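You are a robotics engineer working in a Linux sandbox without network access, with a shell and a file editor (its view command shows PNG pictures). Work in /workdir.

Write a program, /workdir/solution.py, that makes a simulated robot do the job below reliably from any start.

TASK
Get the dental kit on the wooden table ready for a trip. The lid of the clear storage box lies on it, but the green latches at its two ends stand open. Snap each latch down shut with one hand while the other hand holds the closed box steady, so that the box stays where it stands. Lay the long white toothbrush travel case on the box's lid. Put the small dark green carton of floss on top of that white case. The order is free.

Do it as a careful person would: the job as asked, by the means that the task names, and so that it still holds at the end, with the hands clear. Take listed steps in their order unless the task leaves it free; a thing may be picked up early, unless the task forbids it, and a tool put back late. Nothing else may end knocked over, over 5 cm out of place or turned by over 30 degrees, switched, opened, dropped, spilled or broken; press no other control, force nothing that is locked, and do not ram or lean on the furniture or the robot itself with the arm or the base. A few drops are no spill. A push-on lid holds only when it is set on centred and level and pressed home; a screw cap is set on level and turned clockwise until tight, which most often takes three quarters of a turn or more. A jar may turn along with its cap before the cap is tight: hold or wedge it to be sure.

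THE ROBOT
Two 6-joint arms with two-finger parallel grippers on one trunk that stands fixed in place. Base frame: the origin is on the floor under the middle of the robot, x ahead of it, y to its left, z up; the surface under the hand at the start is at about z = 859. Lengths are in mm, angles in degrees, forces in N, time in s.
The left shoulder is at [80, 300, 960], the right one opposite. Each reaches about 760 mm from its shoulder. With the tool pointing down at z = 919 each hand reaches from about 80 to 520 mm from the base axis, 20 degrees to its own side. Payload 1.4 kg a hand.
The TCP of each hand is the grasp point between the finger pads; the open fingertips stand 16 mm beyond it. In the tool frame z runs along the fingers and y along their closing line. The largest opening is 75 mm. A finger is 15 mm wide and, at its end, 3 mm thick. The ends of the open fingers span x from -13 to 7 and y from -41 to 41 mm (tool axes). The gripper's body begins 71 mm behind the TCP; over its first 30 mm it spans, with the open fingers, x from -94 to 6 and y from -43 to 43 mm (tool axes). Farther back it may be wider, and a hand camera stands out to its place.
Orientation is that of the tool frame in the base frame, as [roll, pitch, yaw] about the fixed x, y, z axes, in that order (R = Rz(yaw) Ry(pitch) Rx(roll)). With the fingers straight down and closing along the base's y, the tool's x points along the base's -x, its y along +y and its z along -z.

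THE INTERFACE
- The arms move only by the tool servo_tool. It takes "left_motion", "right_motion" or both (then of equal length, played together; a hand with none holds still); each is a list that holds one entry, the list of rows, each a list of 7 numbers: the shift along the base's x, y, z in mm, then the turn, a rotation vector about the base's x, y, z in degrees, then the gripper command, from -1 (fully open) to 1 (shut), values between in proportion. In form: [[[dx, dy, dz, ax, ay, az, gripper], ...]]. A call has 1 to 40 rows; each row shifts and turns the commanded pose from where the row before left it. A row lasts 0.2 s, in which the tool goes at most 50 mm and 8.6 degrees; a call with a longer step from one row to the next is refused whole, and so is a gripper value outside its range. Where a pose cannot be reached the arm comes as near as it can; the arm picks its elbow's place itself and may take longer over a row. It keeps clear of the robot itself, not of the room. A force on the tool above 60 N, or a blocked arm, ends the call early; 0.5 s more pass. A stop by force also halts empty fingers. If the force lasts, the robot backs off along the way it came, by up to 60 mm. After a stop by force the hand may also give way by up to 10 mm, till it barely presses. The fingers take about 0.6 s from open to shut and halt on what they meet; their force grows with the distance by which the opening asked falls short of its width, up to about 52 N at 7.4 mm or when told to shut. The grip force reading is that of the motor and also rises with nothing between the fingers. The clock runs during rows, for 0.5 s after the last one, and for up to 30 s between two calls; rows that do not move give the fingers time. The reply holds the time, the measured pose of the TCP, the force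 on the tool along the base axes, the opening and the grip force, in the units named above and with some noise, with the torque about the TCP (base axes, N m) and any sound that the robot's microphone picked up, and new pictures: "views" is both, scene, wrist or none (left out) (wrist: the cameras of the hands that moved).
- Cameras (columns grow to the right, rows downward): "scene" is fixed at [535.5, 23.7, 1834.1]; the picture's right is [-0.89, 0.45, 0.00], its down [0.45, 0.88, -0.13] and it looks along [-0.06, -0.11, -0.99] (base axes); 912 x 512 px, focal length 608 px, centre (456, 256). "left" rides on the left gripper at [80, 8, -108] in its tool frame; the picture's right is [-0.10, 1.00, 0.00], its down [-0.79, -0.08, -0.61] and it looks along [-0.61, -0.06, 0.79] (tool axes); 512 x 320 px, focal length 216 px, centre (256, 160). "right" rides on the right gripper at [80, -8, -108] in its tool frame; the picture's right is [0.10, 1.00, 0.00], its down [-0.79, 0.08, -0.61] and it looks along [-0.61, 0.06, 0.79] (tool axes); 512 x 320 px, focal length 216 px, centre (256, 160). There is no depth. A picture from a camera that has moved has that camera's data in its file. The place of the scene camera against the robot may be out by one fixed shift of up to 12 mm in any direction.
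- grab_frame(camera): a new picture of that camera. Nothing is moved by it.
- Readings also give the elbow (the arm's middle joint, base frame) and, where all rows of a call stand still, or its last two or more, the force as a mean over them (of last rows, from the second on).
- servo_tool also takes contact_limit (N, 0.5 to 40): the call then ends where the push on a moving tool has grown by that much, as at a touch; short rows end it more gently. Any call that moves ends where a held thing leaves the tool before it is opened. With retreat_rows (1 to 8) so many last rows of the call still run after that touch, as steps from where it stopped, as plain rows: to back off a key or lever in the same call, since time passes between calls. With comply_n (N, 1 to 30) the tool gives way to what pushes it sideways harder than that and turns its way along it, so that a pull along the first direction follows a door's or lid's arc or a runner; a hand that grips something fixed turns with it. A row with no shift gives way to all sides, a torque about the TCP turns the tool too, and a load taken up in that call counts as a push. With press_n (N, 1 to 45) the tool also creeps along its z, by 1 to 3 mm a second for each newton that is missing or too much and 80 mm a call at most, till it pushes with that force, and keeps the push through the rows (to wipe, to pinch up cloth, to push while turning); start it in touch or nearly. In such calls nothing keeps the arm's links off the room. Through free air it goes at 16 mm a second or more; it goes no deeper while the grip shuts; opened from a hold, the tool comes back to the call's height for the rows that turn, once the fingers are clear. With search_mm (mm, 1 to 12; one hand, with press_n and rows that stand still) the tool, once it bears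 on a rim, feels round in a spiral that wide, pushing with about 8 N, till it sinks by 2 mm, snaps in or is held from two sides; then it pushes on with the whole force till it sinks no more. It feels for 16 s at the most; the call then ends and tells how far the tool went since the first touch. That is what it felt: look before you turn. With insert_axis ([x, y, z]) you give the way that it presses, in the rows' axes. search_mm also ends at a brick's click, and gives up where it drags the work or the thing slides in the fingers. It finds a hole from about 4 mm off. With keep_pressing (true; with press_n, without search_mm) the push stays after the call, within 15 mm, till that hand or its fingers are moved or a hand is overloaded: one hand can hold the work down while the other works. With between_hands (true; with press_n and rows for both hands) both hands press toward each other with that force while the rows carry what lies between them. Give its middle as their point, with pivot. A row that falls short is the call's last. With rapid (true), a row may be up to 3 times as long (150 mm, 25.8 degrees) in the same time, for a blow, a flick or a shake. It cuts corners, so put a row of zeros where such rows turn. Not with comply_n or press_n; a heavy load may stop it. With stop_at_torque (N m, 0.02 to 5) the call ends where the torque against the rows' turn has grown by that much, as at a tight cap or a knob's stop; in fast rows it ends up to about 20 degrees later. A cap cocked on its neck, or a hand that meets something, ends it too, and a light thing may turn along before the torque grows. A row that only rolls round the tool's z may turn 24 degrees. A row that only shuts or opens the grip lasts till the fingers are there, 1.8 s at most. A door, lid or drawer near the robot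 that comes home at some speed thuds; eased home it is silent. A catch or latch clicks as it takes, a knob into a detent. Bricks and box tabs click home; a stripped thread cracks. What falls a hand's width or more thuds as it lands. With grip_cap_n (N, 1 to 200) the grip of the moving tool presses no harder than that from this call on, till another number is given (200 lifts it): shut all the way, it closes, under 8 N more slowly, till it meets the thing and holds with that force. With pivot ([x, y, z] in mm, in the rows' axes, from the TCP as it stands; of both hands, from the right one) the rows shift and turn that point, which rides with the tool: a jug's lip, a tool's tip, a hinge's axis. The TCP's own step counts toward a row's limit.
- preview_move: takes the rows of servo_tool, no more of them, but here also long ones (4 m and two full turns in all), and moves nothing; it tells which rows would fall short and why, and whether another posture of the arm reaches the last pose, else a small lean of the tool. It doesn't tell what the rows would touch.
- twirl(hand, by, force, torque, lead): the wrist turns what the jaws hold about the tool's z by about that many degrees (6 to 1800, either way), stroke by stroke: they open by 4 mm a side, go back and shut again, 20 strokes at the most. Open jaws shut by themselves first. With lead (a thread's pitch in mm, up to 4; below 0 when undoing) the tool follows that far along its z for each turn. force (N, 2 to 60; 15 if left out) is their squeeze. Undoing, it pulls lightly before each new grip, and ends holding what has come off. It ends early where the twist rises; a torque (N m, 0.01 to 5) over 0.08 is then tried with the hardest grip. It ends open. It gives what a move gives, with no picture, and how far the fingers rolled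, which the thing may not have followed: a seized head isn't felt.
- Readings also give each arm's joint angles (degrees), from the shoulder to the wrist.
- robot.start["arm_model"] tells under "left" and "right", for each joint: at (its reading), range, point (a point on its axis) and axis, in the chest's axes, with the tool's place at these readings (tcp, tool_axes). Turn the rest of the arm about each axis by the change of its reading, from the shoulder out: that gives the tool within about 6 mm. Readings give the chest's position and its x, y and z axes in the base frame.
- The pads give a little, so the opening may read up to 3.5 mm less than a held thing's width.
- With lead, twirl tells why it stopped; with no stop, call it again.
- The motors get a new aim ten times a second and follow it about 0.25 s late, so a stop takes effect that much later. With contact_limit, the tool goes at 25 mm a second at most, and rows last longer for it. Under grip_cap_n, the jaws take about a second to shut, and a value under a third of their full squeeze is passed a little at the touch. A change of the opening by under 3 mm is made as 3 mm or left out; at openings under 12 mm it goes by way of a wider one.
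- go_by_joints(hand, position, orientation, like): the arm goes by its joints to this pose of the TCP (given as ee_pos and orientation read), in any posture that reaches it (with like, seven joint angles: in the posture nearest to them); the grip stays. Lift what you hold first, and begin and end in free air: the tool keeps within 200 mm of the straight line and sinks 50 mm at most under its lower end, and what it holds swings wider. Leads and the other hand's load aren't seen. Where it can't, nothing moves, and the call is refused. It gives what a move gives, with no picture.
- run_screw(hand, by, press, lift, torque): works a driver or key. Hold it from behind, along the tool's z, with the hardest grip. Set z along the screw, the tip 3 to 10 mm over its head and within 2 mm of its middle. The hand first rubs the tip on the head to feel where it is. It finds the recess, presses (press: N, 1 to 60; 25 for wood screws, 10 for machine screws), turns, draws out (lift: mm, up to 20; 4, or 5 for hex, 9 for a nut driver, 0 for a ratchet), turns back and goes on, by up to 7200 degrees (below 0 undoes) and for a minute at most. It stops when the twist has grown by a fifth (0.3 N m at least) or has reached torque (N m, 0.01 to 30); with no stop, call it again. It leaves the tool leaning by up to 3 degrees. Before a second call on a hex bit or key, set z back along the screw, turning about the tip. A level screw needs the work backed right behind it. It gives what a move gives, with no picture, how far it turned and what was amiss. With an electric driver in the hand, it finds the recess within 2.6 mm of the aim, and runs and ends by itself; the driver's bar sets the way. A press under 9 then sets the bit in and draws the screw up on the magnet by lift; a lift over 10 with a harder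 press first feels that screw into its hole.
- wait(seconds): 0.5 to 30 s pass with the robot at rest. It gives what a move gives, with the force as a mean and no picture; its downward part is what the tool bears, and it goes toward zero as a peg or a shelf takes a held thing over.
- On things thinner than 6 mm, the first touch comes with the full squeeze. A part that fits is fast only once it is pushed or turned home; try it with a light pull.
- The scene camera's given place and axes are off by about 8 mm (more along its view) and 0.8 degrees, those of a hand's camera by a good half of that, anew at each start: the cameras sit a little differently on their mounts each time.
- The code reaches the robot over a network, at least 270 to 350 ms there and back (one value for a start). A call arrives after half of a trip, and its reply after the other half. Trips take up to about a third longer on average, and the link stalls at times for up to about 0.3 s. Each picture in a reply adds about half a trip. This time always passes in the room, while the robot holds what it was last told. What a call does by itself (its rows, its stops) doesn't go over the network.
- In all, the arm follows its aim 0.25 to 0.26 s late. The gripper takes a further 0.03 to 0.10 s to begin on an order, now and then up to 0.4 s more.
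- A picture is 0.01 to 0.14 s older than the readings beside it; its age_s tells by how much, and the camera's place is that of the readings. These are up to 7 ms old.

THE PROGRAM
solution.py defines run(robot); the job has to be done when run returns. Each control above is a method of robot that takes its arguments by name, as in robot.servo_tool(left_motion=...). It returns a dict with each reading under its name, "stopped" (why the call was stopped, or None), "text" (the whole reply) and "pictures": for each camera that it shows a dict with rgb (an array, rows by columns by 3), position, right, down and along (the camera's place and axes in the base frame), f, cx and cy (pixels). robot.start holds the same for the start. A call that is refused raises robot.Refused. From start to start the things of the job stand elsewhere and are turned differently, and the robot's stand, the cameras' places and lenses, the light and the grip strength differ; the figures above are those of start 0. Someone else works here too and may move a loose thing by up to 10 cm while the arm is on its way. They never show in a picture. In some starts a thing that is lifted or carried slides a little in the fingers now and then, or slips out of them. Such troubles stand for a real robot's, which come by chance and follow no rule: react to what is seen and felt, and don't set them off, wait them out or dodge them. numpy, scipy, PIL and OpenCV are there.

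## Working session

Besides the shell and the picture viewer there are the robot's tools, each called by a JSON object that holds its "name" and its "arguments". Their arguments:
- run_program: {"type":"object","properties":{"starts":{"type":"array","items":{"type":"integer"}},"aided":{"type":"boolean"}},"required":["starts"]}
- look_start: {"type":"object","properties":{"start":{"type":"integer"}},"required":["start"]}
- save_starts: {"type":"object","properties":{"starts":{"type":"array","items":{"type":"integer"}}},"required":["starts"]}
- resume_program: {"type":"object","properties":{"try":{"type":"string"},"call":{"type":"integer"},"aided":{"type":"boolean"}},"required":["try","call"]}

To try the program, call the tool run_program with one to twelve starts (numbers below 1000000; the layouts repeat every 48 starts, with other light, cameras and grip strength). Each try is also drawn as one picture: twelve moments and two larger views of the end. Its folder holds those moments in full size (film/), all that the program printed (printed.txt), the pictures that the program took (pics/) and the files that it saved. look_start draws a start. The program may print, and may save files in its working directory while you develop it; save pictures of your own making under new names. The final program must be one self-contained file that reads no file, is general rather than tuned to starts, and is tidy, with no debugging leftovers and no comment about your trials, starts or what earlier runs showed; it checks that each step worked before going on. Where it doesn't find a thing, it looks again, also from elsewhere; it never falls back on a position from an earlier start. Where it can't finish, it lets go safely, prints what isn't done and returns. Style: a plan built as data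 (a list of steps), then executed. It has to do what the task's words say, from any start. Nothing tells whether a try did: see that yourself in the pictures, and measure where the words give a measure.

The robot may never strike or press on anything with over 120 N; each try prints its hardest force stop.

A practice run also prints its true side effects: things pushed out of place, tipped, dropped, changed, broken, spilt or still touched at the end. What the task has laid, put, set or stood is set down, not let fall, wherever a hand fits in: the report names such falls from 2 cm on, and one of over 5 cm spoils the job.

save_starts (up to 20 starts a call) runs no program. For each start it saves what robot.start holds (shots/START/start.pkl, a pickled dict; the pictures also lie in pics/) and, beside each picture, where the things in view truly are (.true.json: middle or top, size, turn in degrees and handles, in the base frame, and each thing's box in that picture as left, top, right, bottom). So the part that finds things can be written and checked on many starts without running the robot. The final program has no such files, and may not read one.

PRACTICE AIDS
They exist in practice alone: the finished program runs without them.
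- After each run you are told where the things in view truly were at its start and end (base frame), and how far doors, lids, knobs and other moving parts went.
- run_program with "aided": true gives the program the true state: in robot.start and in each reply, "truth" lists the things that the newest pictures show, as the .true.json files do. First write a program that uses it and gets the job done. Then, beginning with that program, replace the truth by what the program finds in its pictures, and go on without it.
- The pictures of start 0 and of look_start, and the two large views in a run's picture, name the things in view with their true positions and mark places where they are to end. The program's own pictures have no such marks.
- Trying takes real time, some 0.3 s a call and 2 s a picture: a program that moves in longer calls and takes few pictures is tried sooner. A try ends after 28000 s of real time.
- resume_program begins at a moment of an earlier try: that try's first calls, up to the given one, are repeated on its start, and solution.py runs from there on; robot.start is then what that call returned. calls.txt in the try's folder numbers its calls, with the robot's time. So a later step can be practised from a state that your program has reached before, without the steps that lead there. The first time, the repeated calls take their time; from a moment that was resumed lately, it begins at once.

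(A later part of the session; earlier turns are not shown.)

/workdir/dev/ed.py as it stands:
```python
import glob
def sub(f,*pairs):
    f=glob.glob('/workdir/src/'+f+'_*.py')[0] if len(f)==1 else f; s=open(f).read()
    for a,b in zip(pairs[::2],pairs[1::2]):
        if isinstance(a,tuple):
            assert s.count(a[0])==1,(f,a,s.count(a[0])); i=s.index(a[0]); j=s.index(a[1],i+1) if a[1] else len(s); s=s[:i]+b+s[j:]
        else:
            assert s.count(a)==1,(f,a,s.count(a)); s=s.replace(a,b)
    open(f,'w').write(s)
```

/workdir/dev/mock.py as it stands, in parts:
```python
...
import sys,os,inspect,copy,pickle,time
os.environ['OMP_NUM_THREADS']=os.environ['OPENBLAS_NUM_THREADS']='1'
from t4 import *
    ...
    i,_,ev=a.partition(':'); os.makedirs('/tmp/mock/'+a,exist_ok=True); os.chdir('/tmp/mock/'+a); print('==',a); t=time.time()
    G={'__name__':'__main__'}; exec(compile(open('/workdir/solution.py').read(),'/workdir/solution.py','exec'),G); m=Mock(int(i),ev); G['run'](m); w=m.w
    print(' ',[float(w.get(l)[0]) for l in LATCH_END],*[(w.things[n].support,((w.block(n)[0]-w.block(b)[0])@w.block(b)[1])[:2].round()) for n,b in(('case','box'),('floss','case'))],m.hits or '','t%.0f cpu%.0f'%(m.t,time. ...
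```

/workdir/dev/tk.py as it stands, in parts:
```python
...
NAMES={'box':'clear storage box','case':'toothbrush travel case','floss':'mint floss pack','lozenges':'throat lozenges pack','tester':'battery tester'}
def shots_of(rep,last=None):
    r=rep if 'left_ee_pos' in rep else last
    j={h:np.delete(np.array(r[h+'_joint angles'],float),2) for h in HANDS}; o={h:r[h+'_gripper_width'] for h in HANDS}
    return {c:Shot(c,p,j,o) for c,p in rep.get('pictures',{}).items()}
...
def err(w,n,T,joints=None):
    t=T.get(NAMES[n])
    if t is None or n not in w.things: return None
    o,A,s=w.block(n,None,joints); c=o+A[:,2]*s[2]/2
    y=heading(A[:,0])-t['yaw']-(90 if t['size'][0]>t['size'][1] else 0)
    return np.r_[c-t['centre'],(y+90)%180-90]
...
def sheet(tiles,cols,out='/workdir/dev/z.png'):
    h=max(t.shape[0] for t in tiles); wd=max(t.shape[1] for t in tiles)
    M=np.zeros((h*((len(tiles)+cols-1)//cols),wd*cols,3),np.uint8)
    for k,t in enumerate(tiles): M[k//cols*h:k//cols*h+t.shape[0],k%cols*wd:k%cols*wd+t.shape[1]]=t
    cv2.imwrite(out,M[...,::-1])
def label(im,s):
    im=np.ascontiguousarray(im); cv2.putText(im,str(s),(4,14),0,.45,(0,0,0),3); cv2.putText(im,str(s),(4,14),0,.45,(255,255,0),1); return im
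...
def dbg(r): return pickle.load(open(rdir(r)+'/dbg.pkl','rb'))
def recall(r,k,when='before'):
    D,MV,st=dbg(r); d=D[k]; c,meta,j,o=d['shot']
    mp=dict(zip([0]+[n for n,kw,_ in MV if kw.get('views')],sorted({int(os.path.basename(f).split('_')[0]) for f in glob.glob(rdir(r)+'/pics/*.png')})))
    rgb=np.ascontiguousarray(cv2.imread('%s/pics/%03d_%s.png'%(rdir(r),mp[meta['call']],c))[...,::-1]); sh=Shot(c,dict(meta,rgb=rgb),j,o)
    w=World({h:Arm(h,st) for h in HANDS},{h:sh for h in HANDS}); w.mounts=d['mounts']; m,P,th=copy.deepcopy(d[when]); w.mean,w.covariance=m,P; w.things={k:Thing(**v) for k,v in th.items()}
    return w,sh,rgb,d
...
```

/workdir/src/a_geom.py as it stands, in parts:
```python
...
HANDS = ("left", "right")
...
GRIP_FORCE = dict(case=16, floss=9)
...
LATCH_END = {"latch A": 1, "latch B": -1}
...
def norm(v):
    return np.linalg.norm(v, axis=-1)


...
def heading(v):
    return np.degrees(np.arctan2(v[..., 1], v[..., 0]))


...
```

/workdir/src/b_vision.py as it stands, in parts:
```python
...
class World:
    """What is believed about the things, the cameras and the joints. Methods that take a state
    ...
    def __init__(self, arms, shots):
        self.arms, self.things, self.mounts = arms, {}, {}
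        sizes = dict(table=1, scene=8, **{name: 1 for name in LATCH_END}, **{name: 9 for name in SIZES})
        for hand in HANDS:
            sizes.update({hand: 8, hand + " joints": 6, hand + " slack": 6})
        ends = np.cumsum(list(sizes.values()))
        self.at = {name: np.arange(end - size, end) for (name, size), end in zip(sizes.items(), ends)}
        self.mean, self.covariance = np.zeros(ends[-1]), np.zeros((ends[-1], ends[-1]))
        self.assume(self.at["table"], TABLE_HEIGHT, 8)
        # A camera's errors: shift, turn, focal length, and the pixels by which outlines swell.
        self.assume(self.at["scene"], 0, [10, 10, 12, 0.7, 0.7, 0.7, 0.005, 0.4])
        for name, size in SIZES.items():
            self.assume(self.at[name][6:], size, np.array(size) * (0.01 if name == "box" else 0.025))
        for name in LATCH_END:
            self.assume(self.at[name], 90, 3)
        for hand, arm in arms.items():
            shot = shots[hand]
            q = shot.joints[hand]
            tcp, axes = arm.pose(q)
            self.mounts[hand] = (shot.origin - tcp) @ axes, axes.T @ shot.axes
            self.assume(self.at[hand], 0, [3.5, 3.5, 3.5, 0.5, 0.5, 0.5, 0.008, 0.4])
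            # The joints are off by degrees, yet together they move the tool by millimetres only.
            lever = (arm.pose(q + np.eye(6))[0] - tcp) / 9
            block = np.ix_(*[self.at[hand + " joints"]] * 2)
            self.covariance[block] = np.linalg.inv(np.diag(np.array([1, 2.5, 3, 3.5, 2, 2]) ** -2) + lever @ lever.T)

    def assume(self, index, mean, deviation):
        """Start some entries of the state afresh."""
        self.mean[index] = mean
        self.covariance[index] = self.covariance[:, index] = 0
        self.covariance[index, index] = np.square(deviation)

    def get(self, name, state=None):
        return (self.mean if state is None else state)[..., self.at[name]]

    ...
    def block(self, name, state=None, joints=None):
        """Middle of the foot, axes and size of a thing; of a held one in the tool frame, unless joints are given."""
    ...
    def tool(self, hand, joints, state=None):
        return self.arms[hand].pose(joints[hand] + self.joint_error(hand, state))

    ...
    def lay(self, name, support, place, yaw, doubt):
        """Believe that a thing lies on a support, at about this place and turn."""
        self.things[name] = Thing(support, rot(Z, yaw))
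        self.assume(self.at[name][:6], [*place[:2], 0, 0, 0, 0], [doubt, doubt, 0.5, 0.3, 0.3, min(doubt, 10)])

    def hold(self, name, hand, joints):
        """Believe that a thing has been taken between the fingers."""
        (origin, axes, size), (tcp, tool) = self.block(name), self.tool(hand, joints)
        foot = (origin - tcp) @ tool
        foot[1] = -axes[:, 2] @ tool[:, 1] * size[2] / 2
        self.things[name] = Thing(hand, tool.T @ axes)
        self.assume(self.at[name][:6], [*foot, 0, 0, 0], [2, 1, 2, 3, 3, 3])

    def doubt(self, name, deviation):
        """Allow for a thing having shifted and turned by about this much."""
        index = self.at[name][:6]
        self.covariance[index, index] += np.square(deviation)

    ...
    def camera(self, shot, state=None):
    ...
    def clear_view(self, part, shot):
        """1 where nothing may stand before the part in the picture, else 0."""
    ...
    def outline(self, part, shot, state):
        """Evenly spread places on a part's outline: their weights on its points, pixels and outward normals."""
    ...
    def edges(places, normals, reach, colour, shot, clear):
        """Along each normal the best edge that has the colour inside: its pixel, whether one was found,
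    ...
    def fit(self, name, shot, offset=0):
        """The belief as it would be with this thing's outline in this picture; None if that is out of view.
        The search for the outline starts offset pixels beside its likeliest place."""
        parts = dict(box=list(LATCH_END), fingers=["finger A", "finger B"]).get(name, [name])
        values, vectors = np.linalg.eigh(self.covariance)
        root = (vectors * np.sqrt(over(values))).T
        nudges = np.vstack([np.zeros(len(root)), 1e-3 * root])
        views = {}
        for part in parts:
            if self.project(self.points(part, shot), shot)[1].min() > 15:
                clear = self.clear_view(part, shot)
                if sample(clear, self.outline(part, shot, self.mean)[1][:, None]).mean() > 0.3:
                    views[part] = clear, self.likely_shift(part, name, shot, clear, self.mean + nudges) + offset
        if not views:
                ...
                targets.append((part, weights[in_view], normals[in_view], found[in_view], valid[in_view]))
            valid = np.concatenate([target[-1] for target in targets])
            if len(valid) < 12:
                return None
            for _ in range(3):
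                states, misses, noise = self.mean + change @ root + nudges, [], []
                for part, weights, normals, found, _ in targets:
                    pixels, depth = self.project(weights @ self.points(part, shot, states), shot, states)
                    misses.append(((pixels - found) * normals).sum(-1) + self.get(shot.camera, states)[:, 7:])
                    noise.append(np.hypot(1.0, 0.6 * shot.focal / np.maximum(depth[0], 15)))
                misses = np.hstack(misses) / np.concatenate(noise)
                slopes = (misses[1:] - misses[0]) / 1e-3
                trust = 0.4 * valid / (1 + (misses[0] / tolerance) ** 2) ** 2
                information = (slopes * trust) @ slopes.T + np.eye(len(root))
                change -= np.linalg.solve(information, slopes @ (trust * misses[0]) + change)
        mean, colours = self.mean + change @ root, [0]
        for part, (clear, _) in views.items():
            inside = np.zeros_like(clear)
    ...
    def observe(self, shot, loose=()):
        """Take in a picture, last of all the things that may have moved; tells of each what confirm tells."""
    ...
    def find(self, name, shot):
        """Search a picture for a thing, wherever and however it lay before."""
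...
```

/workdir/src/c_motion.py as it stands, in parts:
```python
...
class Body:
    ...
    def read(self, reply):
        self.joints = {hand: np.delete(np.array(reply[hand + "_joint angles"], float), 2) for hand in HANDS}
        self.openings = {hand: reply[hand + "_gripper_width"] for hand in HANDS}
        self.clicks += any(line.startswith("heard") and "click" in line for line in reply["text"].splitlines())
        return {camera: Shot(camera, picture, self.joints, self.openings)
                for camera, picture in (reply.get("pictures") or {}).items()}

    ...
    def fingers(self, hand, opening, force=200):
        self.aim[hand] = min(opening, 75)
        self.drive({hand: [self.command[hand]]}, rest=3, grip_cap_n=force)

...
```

View /workdir/dev/z.png

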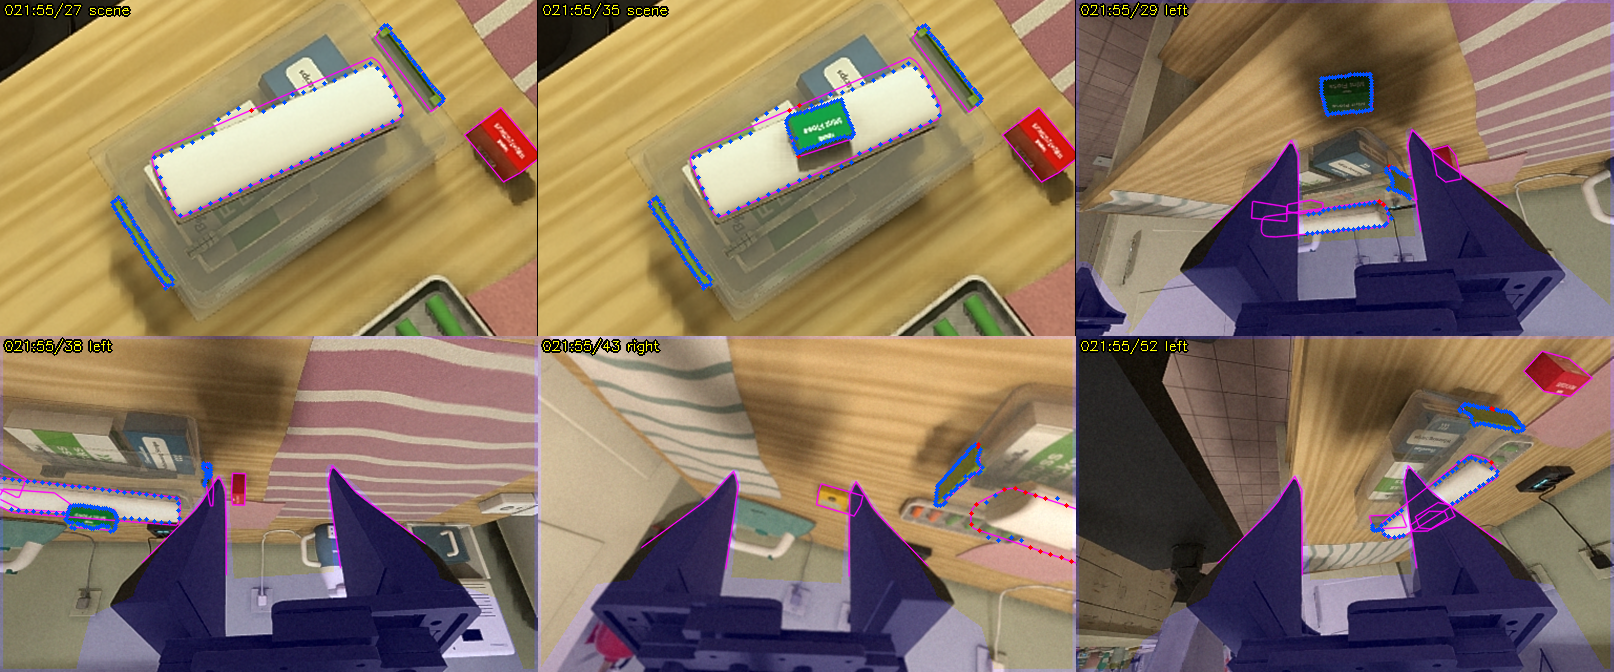

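```bash
cd /workdir/dev && cat > t32.py <<'E'
from tk import *
def sz(r,k,n): 
    d=dbg(r)[0][k]; w=recall(r,0)[0] if not W else W[0]; W[:]=[w]; i=w.at[n][6:]; return d['after'][0][i],np.sqrt(np.diag(d['after'][1])[i]),d['after'][0][[w.at[c][7] for c in('scene','left','right')]]
W=[]
if ':' in sys.argv[1]:
    r=sys.argv[1]; last=0
    for k in range(int(sys.argv[2])):
        s,e,sw=sz(r,k,'case')
        if norm(s-last)>.3: print(k,dbg(r)[0][k]['kind'],dbg(r)[0][k]['shot'][0],s,e,sw); last=s
    print(dbg(r)[0][-1]['truth'][NAMES['case']]['size'])
else:
  for r in sorted(glob.glob('/workdir/runs/'+sys.argv[1])):
    D=dbg(r)[0]; print(r[14:],*['%s %s'%(sz(r,len(D)-1,n)[0],D[0]['truth'].get(NAMES[n],D[-1]['truth'][NAMES[n]])['size']) for n in('case','floss')],sz(r,len(D)-1,'case')[2])
E
python3 t32.py 021:55 40; python3 t32.py '021*'; grep -E "^   (19|2[0-4]) " ../runs/021_start55/log.txt | sed "s/\[{[^}]*}\]//; s/lo[ !][0-9/]* //g; s/te[ !][0-9/]* //g" | cut -c1-190
```

```text
0 observe left [ 50.5 194.   33. ] [1.3 4.9 0.8] [ 0.  -0.1  0. ]
6 find scene [ 51.9 194.   33. ] [0.8 4.8 0.8] [-0.1 -0.1 -0. ]
12 observe right [ 52.7 195.   33.2] [0.6 3.  0.8] [-0.2 -0.3 -0.2]
13 find right [ 52.7 195.5  33.2] [0.6 3.  0.8] [-0.2 -0.3 -0.3]
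14 observe right [ 52.8 196.3  33.1] [0.5 2.7 0.7] [-0.2 -0.3 -0.3]
21 observe right [ 53.  195.7  33. ] [0.4 2.1 0.7] [-0.3 -0.5 -0.5]
25 observe right [ 53. 196.  33.] [0.4 2.  0.7] [-0.3 -0.4 -0.5]
27 observe scene [ 52.9 194.7  33.1] [0.4 1.5 0.7] [-0.3 -0.4 -0.5]
29 observe left [ 52.9 194.9  32.9] [0.4 1.4 0.6] [-0.3 -0.4 -0.5]
32 observe scene [ 52.9 194.5  32.9] [0.4 1.2 0.6] [-0.3 -0.4 -0.5]
38 observe left [ 52.9 194.4  32.6] [0.4 1.2 0.5] [-0.3 -0.4 -0.5]
[51.0, 197.0, 33.0]
021_start52 [ 51.3 195.   32.3] [51.0, 195.0, 33.0] [27.7 43.  19.1] [44.0, 29.0, 19.0] [-0.2 -0.4 -0.3]
021_start53 [ 50.7 191.8  32.4] [50.0, 194.0, 33.0] [28.4 43.6 18.9] [44.0, 29.0, 19.0] [-0.1 -0.1 -0.3]
021_start55 [ 53.  194.3  32.6] [51.0, 197.0, 33.0] [28.  42.9 19. ] [44.0, 29.0, 20.0] [-0.2 -0.4 -0.6]
021_start58 [ 49.8 189.1  32.8] [49.0, 190.0, 32.0] [28.2 43.3 19. ] [44.0, 29.0, 20.0] [-0.2 -0.3 -0.3]
021_start60 [ 51.4 192.6  32.8] [51.0, 195.0, 33.0] [28.3 43.3 19.2] [44.0, 29.0, 20.0] [-0.3 -0.4 -0.3]
021_start62 [ 51.9 197.1  32.5] [51.0, 198.0, 34.0] [28.5 44.2 18.9] [45.0, 29.0, 19.0] [-0.3 -0.3 -0.2]
021_start64 [ 51.3 194.5  32.5] [50.0, 194.0, 33.0] [27.5 42.1 18.9] [43.0, 28.0, 19.0] [-0.3 -0.6 -0.3]
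021_start65 [ 50.8 192.3  32.6] [50.0, 193.0, 33.0] [28.3 44.1 18.9] [45.0, 29.0, 20.0] [-0.2 -0.3 -0.3]
021_start66 [ 51.4 193.4  32.8] [51.0, 195.0, 33.0] [27.9 43.8 18.8] [44.0, 29.0, 19.0] [-0.3 -0.5 -0.4]
021_start67 [ 50.1 191.7  32. ] [50.0, 191.0, 33.0] [28.3 43.1 19.4] [44.0, 28.0, 20.0] [-0.2 -0.3 -0.2]
021_start71 [ 51.7 194.6  33.2] [51.0, 196.0, 33.0] [28.2 43.3 18.8] [44.0, 29.0, 19.0] [-0.3 -0.7 -0.2]
021_start72 [ 51.4 195.1  32.8] [51.0, 195.0, 33.0] [28.2 43.6 19.2] [45.0, 29.0, 19.0] [-0.2 -0.7 -0.6]
   19 observe #40 left [] [-0.3 -1.1 -0.1] fl 96/72/1 
   20 observe #42 right [] [ 0.8 -1.1  0.4] bo 100/93/1 ca 100/92/0 
   21 observe #57 right [['case']] [-1.2 -0.1 -1.5] fi 99/87/0 bo!57/41/1 bo 59/41/1 bo!57/40/1 bo!57/40/1 bo 59/41/1 ca 95/88/1 ca 95/88/1 
   22 observe #61 right [['case']] [0.3 1.4 1.4] fi 99/87/0 ca 90/86/1 ca 82/86/0 
   23 observe #64 right [['case']] [-0.2 -0.2  0.7] fi 92/88/0 ca 72/83/1 ca 72/83/1 ca 72/83/1 ca 72/83/1 ca 72/83/1 ca 76/83/0 
   24 observe #67 scene [['box']]  bo 98/60/3 bo 98/62/2 fl 95/78/0 
```

```bash
cd /workdir/dev && cat > /tmp/e.py <<'E'
import sys; sys.path.insert(0,'/workdir/dev')
from ed import sub
sub('b','noise.append(np.hypot(1.0, 0.6 * shot.focal / np.maximum(depth[0], 15)))','noise.append(softness * np.hypot(1.0, 0.6 * shot.focal / np.maximum(depth[0], 15)))',
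'''        change = np.zeros(len(root))
''','''        change, softness = np.zeros(len(root)), 1.4 if name == "case" else 1      # shading blurs a round outline
''')
sub('a','PUSH_DEPTHS = (18, 24) ','PUSH_DEPTHS = (18, 23) ')
E
python3 /tmp/e.py; cat > t33.py <<'E'
"""redo observes: verdicts on the case, and its error against the floss/box frame"""
from tk import *
for d in sorted(sum((glob.glob('/workdir/runs/'+a) for a in sys.argv[1:]),[])):
    D,MV,st=dbg(d); o=[]
    for k,x in enumerate(D):
        if x['kind']!='observe' or k>45 or 'case' not in x['before'][2] or x['before'][2]['case']['support']=='table': continue
        w,sh,_,_=recall(d,k); f0=w.fit; S=[]
        def fit(n,s,*a):
            f=f0(n,s,*a)
            if n=='case' and f: S.append(f.share)
            return f
        w.fit=fit; b=w.block('case',None,sh.joints)[0]; t=sh.camera in HANDS and w.tool(sh.camera,sh.joints)[0]; r=w.observe(sh,*x['args'])['case']
        if S: o.append('%s%.0f%s'%(sh.camera[0],S[0]*100,'(%.0f)'%norm(w.block('case',None,sh.joints)[0]-b-(sh.camera in HANDS and w.tool(sh.camera,sh.joints)[0]-t)) if r else '!'))
    print(d[14:].replace('_start',':'),*o,flush=True)
E
(python3 t33.py '018*' > /tmp/a.txt & python3 t33.py '021*5?' '021*6[0-4]' > /tmp/b.txt; wait); cat /tmp/a.txt /tmp/b.txt;  sed -n "/^put ('case/,/^put ('floss/p" ../runs/021_start67/log.txt | grep -v "^   go" | sed "s/\[{[^}]*}\]//; s/lo[ !][0-9/]* //g; s/te[ !][0-9/]* //g" | cut -c1-150
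```

```text
018:15 r75(1) r75(0) s88(1) l46! s93(0) l96(4) l75(1) s93(1) s93(0)
018:2 s90(1) r62(1) r62(0) s70(1) l46! l52! s70(0) l68(6) l32! s80(1) s78(0)
018:21 s100(2) r39! r38! s100(4) l61(6) l54! s100(0) l29! l44! s98(1) s98(0)
018:22 r85(6) r88(1) s100(5) s100(0) l59(5) l68(3) s96(1) s96(0)
018:3 s100(2) r42! r43! s100(2) s96(0) l64(6) l56! s100(0) s100(0)
018:33 r92(1) r96(0) s100(1) s98(0) l97(4) l100(3) s100(0) s100(0)
018:6 r96(0) r96(0) s80(3) s95(0) r83(3) r71(1) s94(0) s94(0)
018:8 s100(1) r91(1) r85(0) s100(0) l45! s100(0) l50! l60(4) s100(1) s100(0) s100! l70! r63!
021:52 s96(1) r23! r21! s93(5) l50! s93(0) l68(4) l50! s91(0) s91(0)
021:53 s88(1) r59(0) r59(1) s98(7) s98(0) l17! l8(5) s98(1) s98(0)
021:55 r72(5) r79(0) s61(3) l86(2) l0! s61(0) l47! l35! s57! l45! s22! r10!
021:58 r33! r38(9) s86(6) s93(0) l80(5) l81(1) s90(0) s90(0)
021:60 r80(0) r79(0) s96(2) s96(0) l89(5) l80(1) s89(1) s93(0)
021:62 s100(1) r83(1) r87(0) s75(2) l39! l50! s73(0) l71(2) l62(1) s75(0) s77(0)
021:64 s100(0) r85(1) r86(0) s100(0) l50! l50! s100(0) l75(3) l59(2) s95(1) s95(0)
put ('case', 'box') #53 cpu 22
   plan ('right', 'case', 'box', 1) 32 [-45.4  -0.9  -1.2 -13.5 -15.1  -5.3 -27.6]
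   18 observe #57 right [['case']] [-2.1 -2.4 -2. ] fi 97/89/0 bo 91/90/1 ca 89/61/1 ca 89/61/1 
   19 observe #61 right [['case']] [-0.4 -1.3 -2.3] fi 97/89/0 bo 94/92/2 ca 82/59/3 ca 82/59/3 
   20 observe #64 right [['case']] [ 0.2 -1.5 -0.3] fi 78/84/0 bo 95/90/1 ca 86/41/2 ca 88/41/2 
   width 49.5 #65
   width 49.2 #66
   21 observe #67 scene [['box']]  bo!53/77/1 bo 78/80/2 fl 79/79/0 ca 100/73/1 
   #68 stopped in row 4 (right hand): the held thing left the tool; the commanded pose is now the measured one ['stopped in row 4 (right hand): the he
TROUBLE a move ended early (stopped in row 4 (right hand): the held thing left the tool; the commanded pose is now the measured one) #68
make_safe () #68 cpu 27
release ('right', 'case', 'table') #70 cpu 27
put ('case', 'box') #73 cpu 27
search ('case', 'box') #73 cpu 27
   22 observe #74 scene   bo 78/78/1 bo 85/78/1 fl 79/79/0 fl 79/79/0 ca!21/66/10 ca 100/92/3 
   plan ('right', 'case', 'box', 1) 33 [-45.2  -1.2  -2.5  -7.8 -18.  -11.7 -25.4]
   23 observe #77 right [['case']] [-0.3  0.8  1. ] fi 97/89/0 bo 83/91/0 ca 86/64/0 ca 86/64/0 
   24 observe #79 right [['case']] [ 0.8 -2.4 -0.4] fi 89/89/0 bo 80/81/2 ca!55/54/4 ca!55/54/4 ca!55/54/4 ca!55/54/4 ca!55/54/4 ca 83/57/1 
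   25 observe #81 right [['case']] [-0.3 -0.3 -0.7] fi 79/83/0 bo 95/86/1 ca 85/34/3 ca 81/34/1 
   width 49.5 #82
   width 49.5 #83
   26 observe #84 scene [['box']]  bo 91/79/1 bo 95/79/1 fl 75/79/0 ca 100/71/1 
   width 49.5 #85
   27 observe #86 right [['case']] [-1.6  1.7  1.6] ca!32/27/2 ca!24/27/2 ca!30/29/2 ca!32/29/2 ca!33/26/1 ca!12/51/1 
   28 observe #90 right [['case']] [0. 0. 0.] fl!23/2/1 fl!25/2/1 ca!57/27/1 ca!40/27/1 ca!57/27/1 ca!32/29/1 ca!53/27/1 ca!30/73/2 
   width 49.5 #90
   width 49.5 #91
release ('right', 'case', 'box') #91 cpu 33
search ('case', 'box') #93 cpu 33
   29 observe #95 scene   bo 93/80/1 bo 98/80/0 fl 75/80/0 fl 79/80/0 ca 86/92/1 ca 79/92/0 
put ('floss', 'case') #95 cpu 34
```

```bash
cd /workdir/dev && cat > t34.py <<'E'
"""zoom on a thing: t34.py name when RUN/k,k ..."""
from tk import *
tiles=[]; n=sys.argv[1]
for a in sys.argv[3:]:
    r,ks=a.split('/')
    for k in ks.split(','):
        w,sh,rgb,d=recall(r,int(k),'after' if sys.argv[2]=='after' else 'before')
        if sys.argv[2]=='fit': w.mean=w.fit(n,sh).mean
        _,px,nm=w.outline(n,sh,w.mean); fo,va,iv=w.edges(px,nm,3,n,sh,w.clear_view(n,sh)); p=px[iv]; c=(p.max(0)+p.min(0))/2; s=min(np.array([250,160])/(abs(p-c).max(0)+8))
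        M=np.array([[s,0,260-s*c[0]],[0,s,170-s*c[1]]]); im=cv2.warpAffine(rgb,M,(520,340),flags=cv2.INTER_CUBIC); T=lambda p:tuple((M@np.r_[p,1]).astype(int).tolist())
        for p,f,v,i in zip(px,fo,va,iv):
            if i: cv2.circle(im,T(p),2,(255,0,255) if v else (255,0,0),-1); v and cv2.circle(im,T(f),2,(0,90,255),-1)
        tiles.append(label(im,r+'/'+k+sh.camera))
sheet(tiles,3)
E
python3 t34.py case fit 021:55/27,33 021:67/27,28 018:3/24 018:21/22
```

```text
(no output)
```

View /workdir/dev/z.png

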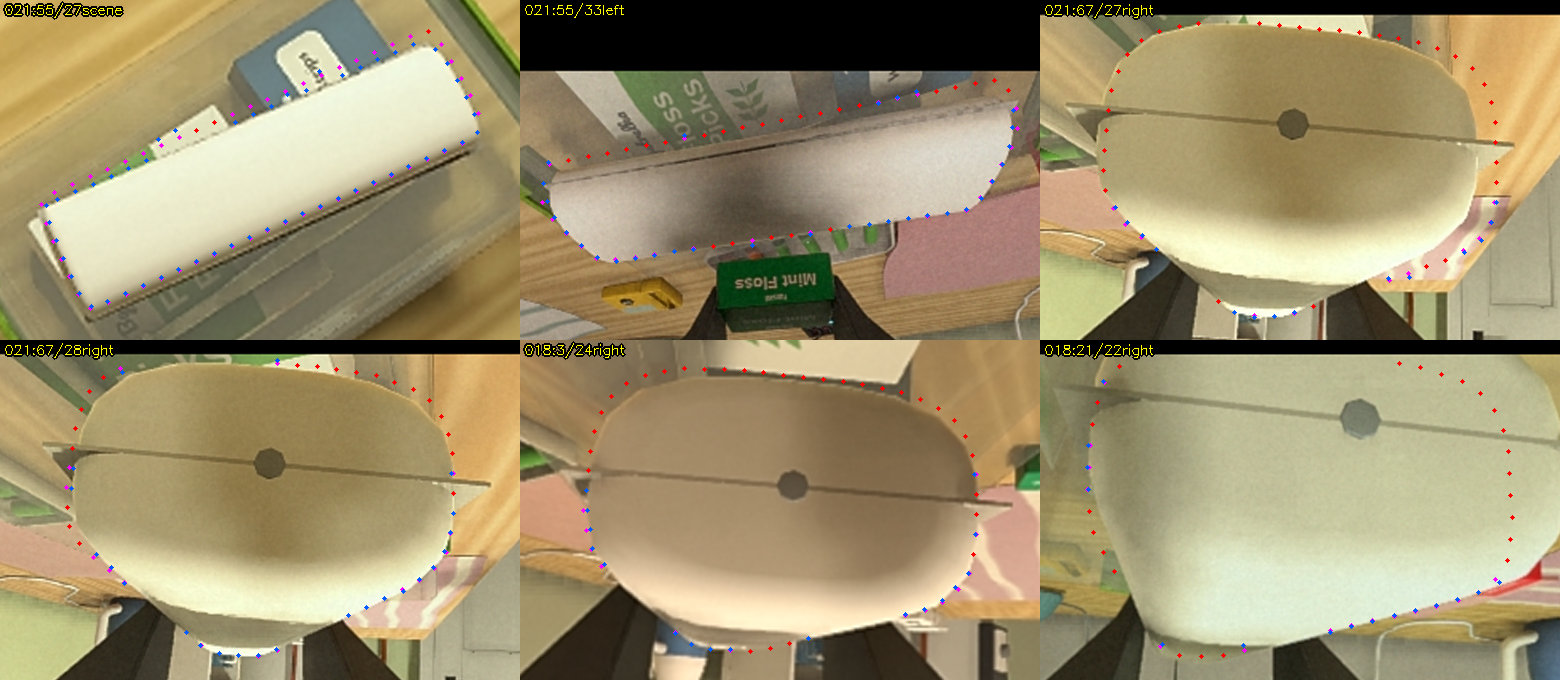

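```bash
cd /workdir/dev && cat > /tmp/e.py <<'E'
import sys; sys.path.insert(0,'/workdir/dev')
from ed import sub
sub('b','''                    misses.append(((pixels - found) * normals).sum(-1) + self.get(shot.camera, states)[:, 7:])
                    noise.append(softness * np.hypot(1.0, 0.6 * shot.focal / np.maximum(depth[0], 15)))''',
'''                    scale = shot.focal / np.maximum(depth[0], 15)
                    swell = self.get(shot.camera, states)[:, 7:] - self.get("shade", states) * scale
                    misses.append(((pixels - found) * normals).sum(-1) + swell)
                    noise.append(np.hypot(1.0, 0.6 * scale))''',
'''        change, softness = np.zeros(len(root)), 1.4 if name == "case" else 1      # shading blurs a round outline
''','''        change = np.zeros(len(root))
''',
'''        values, vectors = np.linalg.eigh(self.covariance)
''','''        self.assume(self.at["shade"], 0, 1.2 * (name == "case"))    # which takes a rim off a round thing's outline
        values, vectors = np.linalg.eigh(self.covariance)
''',
'''        ends = np.cumsum(list(sizes.values()))''','''        sizes["shade"] = 1
        ends = np.cumsum(list(sizes.values()))''')
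sub('/workdir/dev/tk.py',"w.mean,w.covariance=m,P;","k_=len(w.mean)-len(m); w.mean,w.covariance=np.pad(m,(0,k_)),np.pad(P,(0,k_));")
E
python3 /tmp/e.py; (python3 t33.py '018*' > /tmp/a.txt & python3 t33.py '021*5?' '021*6[0-4]' > /tmp/b.txt; wait); cat /tmp/a.txt /tmp/b.txt; cat t3.py | head -40
```

```text
018:15 r71(0) r69(0) s84(1) l42! s82(0) l89(4) l75(1) s85(1) s87(0)
018:2 s90(1) r58(1) r58(0) s82(0) l89(6) l52! s70(0) l68(6) l59(5) s76(1) s75(0)
018:21 s96(2) r30! r33! s100(4) l61(6) l63(1) s100(0) l65(5) l72(2) s98(1) s98(0)
018:22 r59(6) r72(1) s100(5) s100(0) l62(5) l61(3) s96(1) s96(0)
018:3 s100(2) r30! r41! s100(2) s96(0) l59(6) l66(5) s100(0) s100(0)
018:33 r96(1) r96(0) s100(1) s98(0) l97(4) l100(3) s98(0) s100(0)
018:6 r96(1) r96(0) s79(3) s95(0) r87(3) r91(2) s94(0) s94(0)
018:8 s100(1) r91(1) r76(0) s98(0) l50! s100(0) l61(4) l90(2) s100(1) s100(0) s100! l68! r58!
021:52 s96(1) r22! r22! s89(5) l52! s91(0) l62(5) l52! s87(0) s87(0)
021:53 s88(1) r59(0) r59(0) s96(7) s96(0) l10! l8! s96(1) s96(0)
021:55 r43(5) r82(0) s95(1) l78(2) l0! s61(2) l45! l33! s57! l45! s16! r10!
021:58 r35(4) r16(9) s95(7) s91(0) l71(6) l84(1) s85(0) s87(0)
021:60 r80(0) r75(0) s96(2) s96(0) l86(7) l80(1) s89(0) s91(0)
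021:62 s100(2) r81(0) r87(0) s84(3) l29! l43! s73(0) l75(3) l66(2) s73(0) s77(0)
021:64 s100(0) r85(1) r83(0) s98(0) l92(2) l77(1) s98(0) l75(3) l65(2) s93(1) s93(0)
from tk import *
log=pickle.load(open(sys.argv[1]+'/log.pkl','rb')); s=log[0][1]; sh=shots_of(s); w=World({h:Arm(h,s) for h in HANDS},sh); tiles=[]; T={}
for h in HANDS: w.observe(sh[h])
for tag,r in log[1:]:
    sh=shots_of(r)
    if not sh: continue
    T.update(truth(r))
    if tag=='park':
        print([w.find(n,sh['scene']) for n in SIZES]); continue
    for c,x in sh.items():
        t=time.time(); o=[]; f0=w.fit
        def fit(n,s):
            f=f0(n,s)
            if f: o.append('%s%s%.2f/%.0f'%(n[:3],' ' if f.good() else '!',f.share,f.surprise))
            return f
        p0=w.tool(c,x.joints)[0]-w.block('box')[0]
        w.fit=fit; w.observe(x); del w.fit
        print(tag,'jump',w.tool(c,x.joints)[0]-w.block('box')[0]-p0,*o); tiles.append(label(draw(w,x,r['pictures'][c]['rgb']),tag))
for n in SIZES: print(n,err(w,n,T),w.get(n)[6:],T.get(NAMES[n],{}).get('size'))
for k in w.at:
    if k not in SIZES and 'slack' not in k: print(k,w.get(k),end=';')
sheet(tiles[::2][:12],4)
```

```bash
cd /workdir/dev && cat > replay.py <<'E'
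"""replay.py GLOB...: the whole perception chain of runs with the present code"""
import os; os.environ['OMP_NUM_THREADS']=os.environ['OPENBLAS_NUM_THREADS']='1'
from tk import *
import re
def replay(d,each):
    D,MV,st=dbg(d); L=open(d+'/log.txt').read(); w=recall(d,0)[0]; sh0=recall(d,0)[1]; m=w.mounts; w=World(w.arms,{h:sh0 for h in HANDS}); w.mounts=m
    J=lambda n:{h:np.delete(np.array(MV[n-1][2][h+'_joint angles']),2) for h in HANDS}
    for k,x in enumerate(D):
        old,sh,_,_=recall(d,k); a,b=(D[k-1]['shot'][1]['call'] if k else 0),x['shot'][1]['call']
        for n,kw,r in MV[a:b]:
            for name,F in GRIP_FORCE.items():
                if kw.get('grip_cap_n')==F: w.hold(name,[h for h in HANDS if h+'_motion' in kw][0],J(n))
            for name,sup in re.findall(r"release \('\w+', '(\w+)', '(\w+)'\) #%d "%n,L):
                o,A,_=w.block(name,None,J(n)); w.lay(name,sup,o,heading(A[:,1])-90,4)
        for l in LATCH_END:
            i=w.at[l][0]
            if k and x['before'][1][i,i]!=D[k-1]['after'][1][i,i]: w.assume(w.at[l],x['before'][0][i],x['before'][1][i,i]**.5); w.doubt('box',(2,2,0,0,0,1))
        S={}; f0=World.fit
        def fit(n,s,*a):
            f=f0(w,n,s,*a)
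            if f: S.setdefault(n,[]).append(f.share)
            return f
        w.fit=fit; r=w.observe(sh,*x['args']) if x['kind']=='observe' else {x['args'][0]:w.find(x['args'][0],sh)}
        each(k,x,w,sh,r,S)
if __name__=='__main__':
  for d in sorted(sum((glob.glob('/workdir/runs/'+a) for a in sys.argv[1:]),[])):
    o=[]; bad=[0,0]; last=[None]
    def each(k,x,w,sh,r,S):
        if 'case' not in S or k>36: return
        sup=w.things['case'].support; bad[0]+=not r['case']; bad[1]+=1
        if sh.camera=='scene' and sup=='box': o.append('%.0f%s'%(max(S['case'])*100,'' if r['case'] else '!'))
        if sup=='box' and w.things['floss'].support=='table': last[0]=err(w,'floss',x['truth'])[:3]
        if sup=='box' and w.things['floss'].support!='case' and last[0] is not None: o.append('(%.0f)'%((err(w,'case',x['truth'])[:3]-last[0])@w.block('case')[1][:,0]))
    replay(d,each); print(d[14:].replace('_start',':'),'%d/%d'%tuple(bad),''.join(s if s[0]=='(' else ' '+s for s in o),flush=True)
E
(python3 replay.py '018*' '021*7?' > /tmp/a.txt & python3 replay.py '021*[56]?' > /tmp/b.txt; wait); cat /tmp/a.txt /tmp/b.txt > /tmp/new.txt; sed -i 's/0, 1.2 \* (name == "case")/0, 0.0 * (name == "case")/' ../src/b_vision.py; (python3 replay.py '018*' '021*7?' > /tmp/a.txt & python3 replay.py '021*[56]?' > /tmp/b.txt; wait); cat /tmp/a.txt /tmp/b.txt | cut -d' ' -f2- > /tmp/old.txt;  sed -i 's/0, 0.0 \* (name == "case")/0, 1.2 * (name == "case")/' ../src/b_vision.py; paste -d'|' /tmp/new.txt /tmp/old.txt
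```

```text
018:15 1/17  84(0)(0) 88(0)(0)(1) 80 82|1/17  80(-0)(-0) 84(0)(0)(0) 85 85
018:2 1/17  77(6)(5)(3) 80(3)(2)(2)|3/17  59(7)(7)(5) 61(5)(4)(3)
018:21 4/22  100(4)(4)(4) 100(4)(5)(5) 100 100|6/22  98(4)(4)(4) 100(4)(4)(5) 98 98
018:22 0/18  100(4) 100(4)(4)(3) 96 96|1/18  98(4) 96(4)(3)(3) 92 92
018:3 2/18  100(-0) 96(-1)(-1)(-2) 100 100|4/18  100(-0) 96(-1)(-1)(-1) 100 100
018:33 0/16  100(-4) 98(-4)(-3)(-3) 98 100|0/16  100(-4) 98(-5)(-4)(-4) 98 100
018:6 0/18  89(2) 95(2)(3)(3)|0/18  79(1) 95(2)(2)(3)
018:8 2/21  98(-3)(-3) 98(-3)(-3)(-3) 100 100 100 100|2/21  98(-3)(-3) 96(-3)(-3)(-3) 100 100 100 100
021:71 2/18  100(-3)(-3)(-3) 98(-3)(-3)(-3) 98 96|4/18  96(-3)(-3)(-3) 96(-3)(-3)(-3) 94 94
021:72 6/18  93(-1) 93(-0)(-0)(-0) 19! 19!|4/18  86(-1) 86(-1)(-1)(-1) 17! 15!
021:52 5/19  89(-1)(-2) 91(-2)(-3)(-3) 87 87|4/19  89(-1)(-2) 91(-2)(-3)(-3) 87 87
021:53 2/16  95(4) 96(2)(2)(3) 96 96|1/16  91(4) 96(2)(2)(3) 95 96
021:55 1/18  98(5)(5)(5) 98(5)(3)(3) 89|4/18  61(8)(7)(7) 61(7)(7)(7) 57!
021:58 1/17  95(4) 98(4)(3)(2) 96 96|0/17  77(4) 86(4)(3)(3) 81 81
021:60 0/16  98(-1) 96(-0)(0)(0) 89|0/16  93(-2) 95(-0)(0)(0) 86
021:62 5/22  86(-1)(-1)(-1) 80(-1)(-1)(-1) 73 71|3/22  61(2)(1)(1) 73(1)(1)(1) 75 77
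021:64 0/20  100(-1)(-2)(-2) 100(-2)(-1)(-1) 93 100|4/20  93(-1)(-2)(-2) 96(-2)(-2)(-1) 91 91
021:65 2/17  96(-6)(-6) 95(-5)(-5)(-5) 11! 11!|2/17  82(-6)(-6) 84(-6)(-5)(-5) 2! 2!
021:66 1/18  98(2)(2) 98(2)(2)(2) 96 96|1/19  88(3)(3) 89(3)(3)(2) 93 91
021:67 6/22  95(-0)(-1)(-1) 95(-1)(-1) 95(-1)(-2)|6/22  89(-1)(-1)(-1) 89(-1)(-1) 86(-1)(-2)
```

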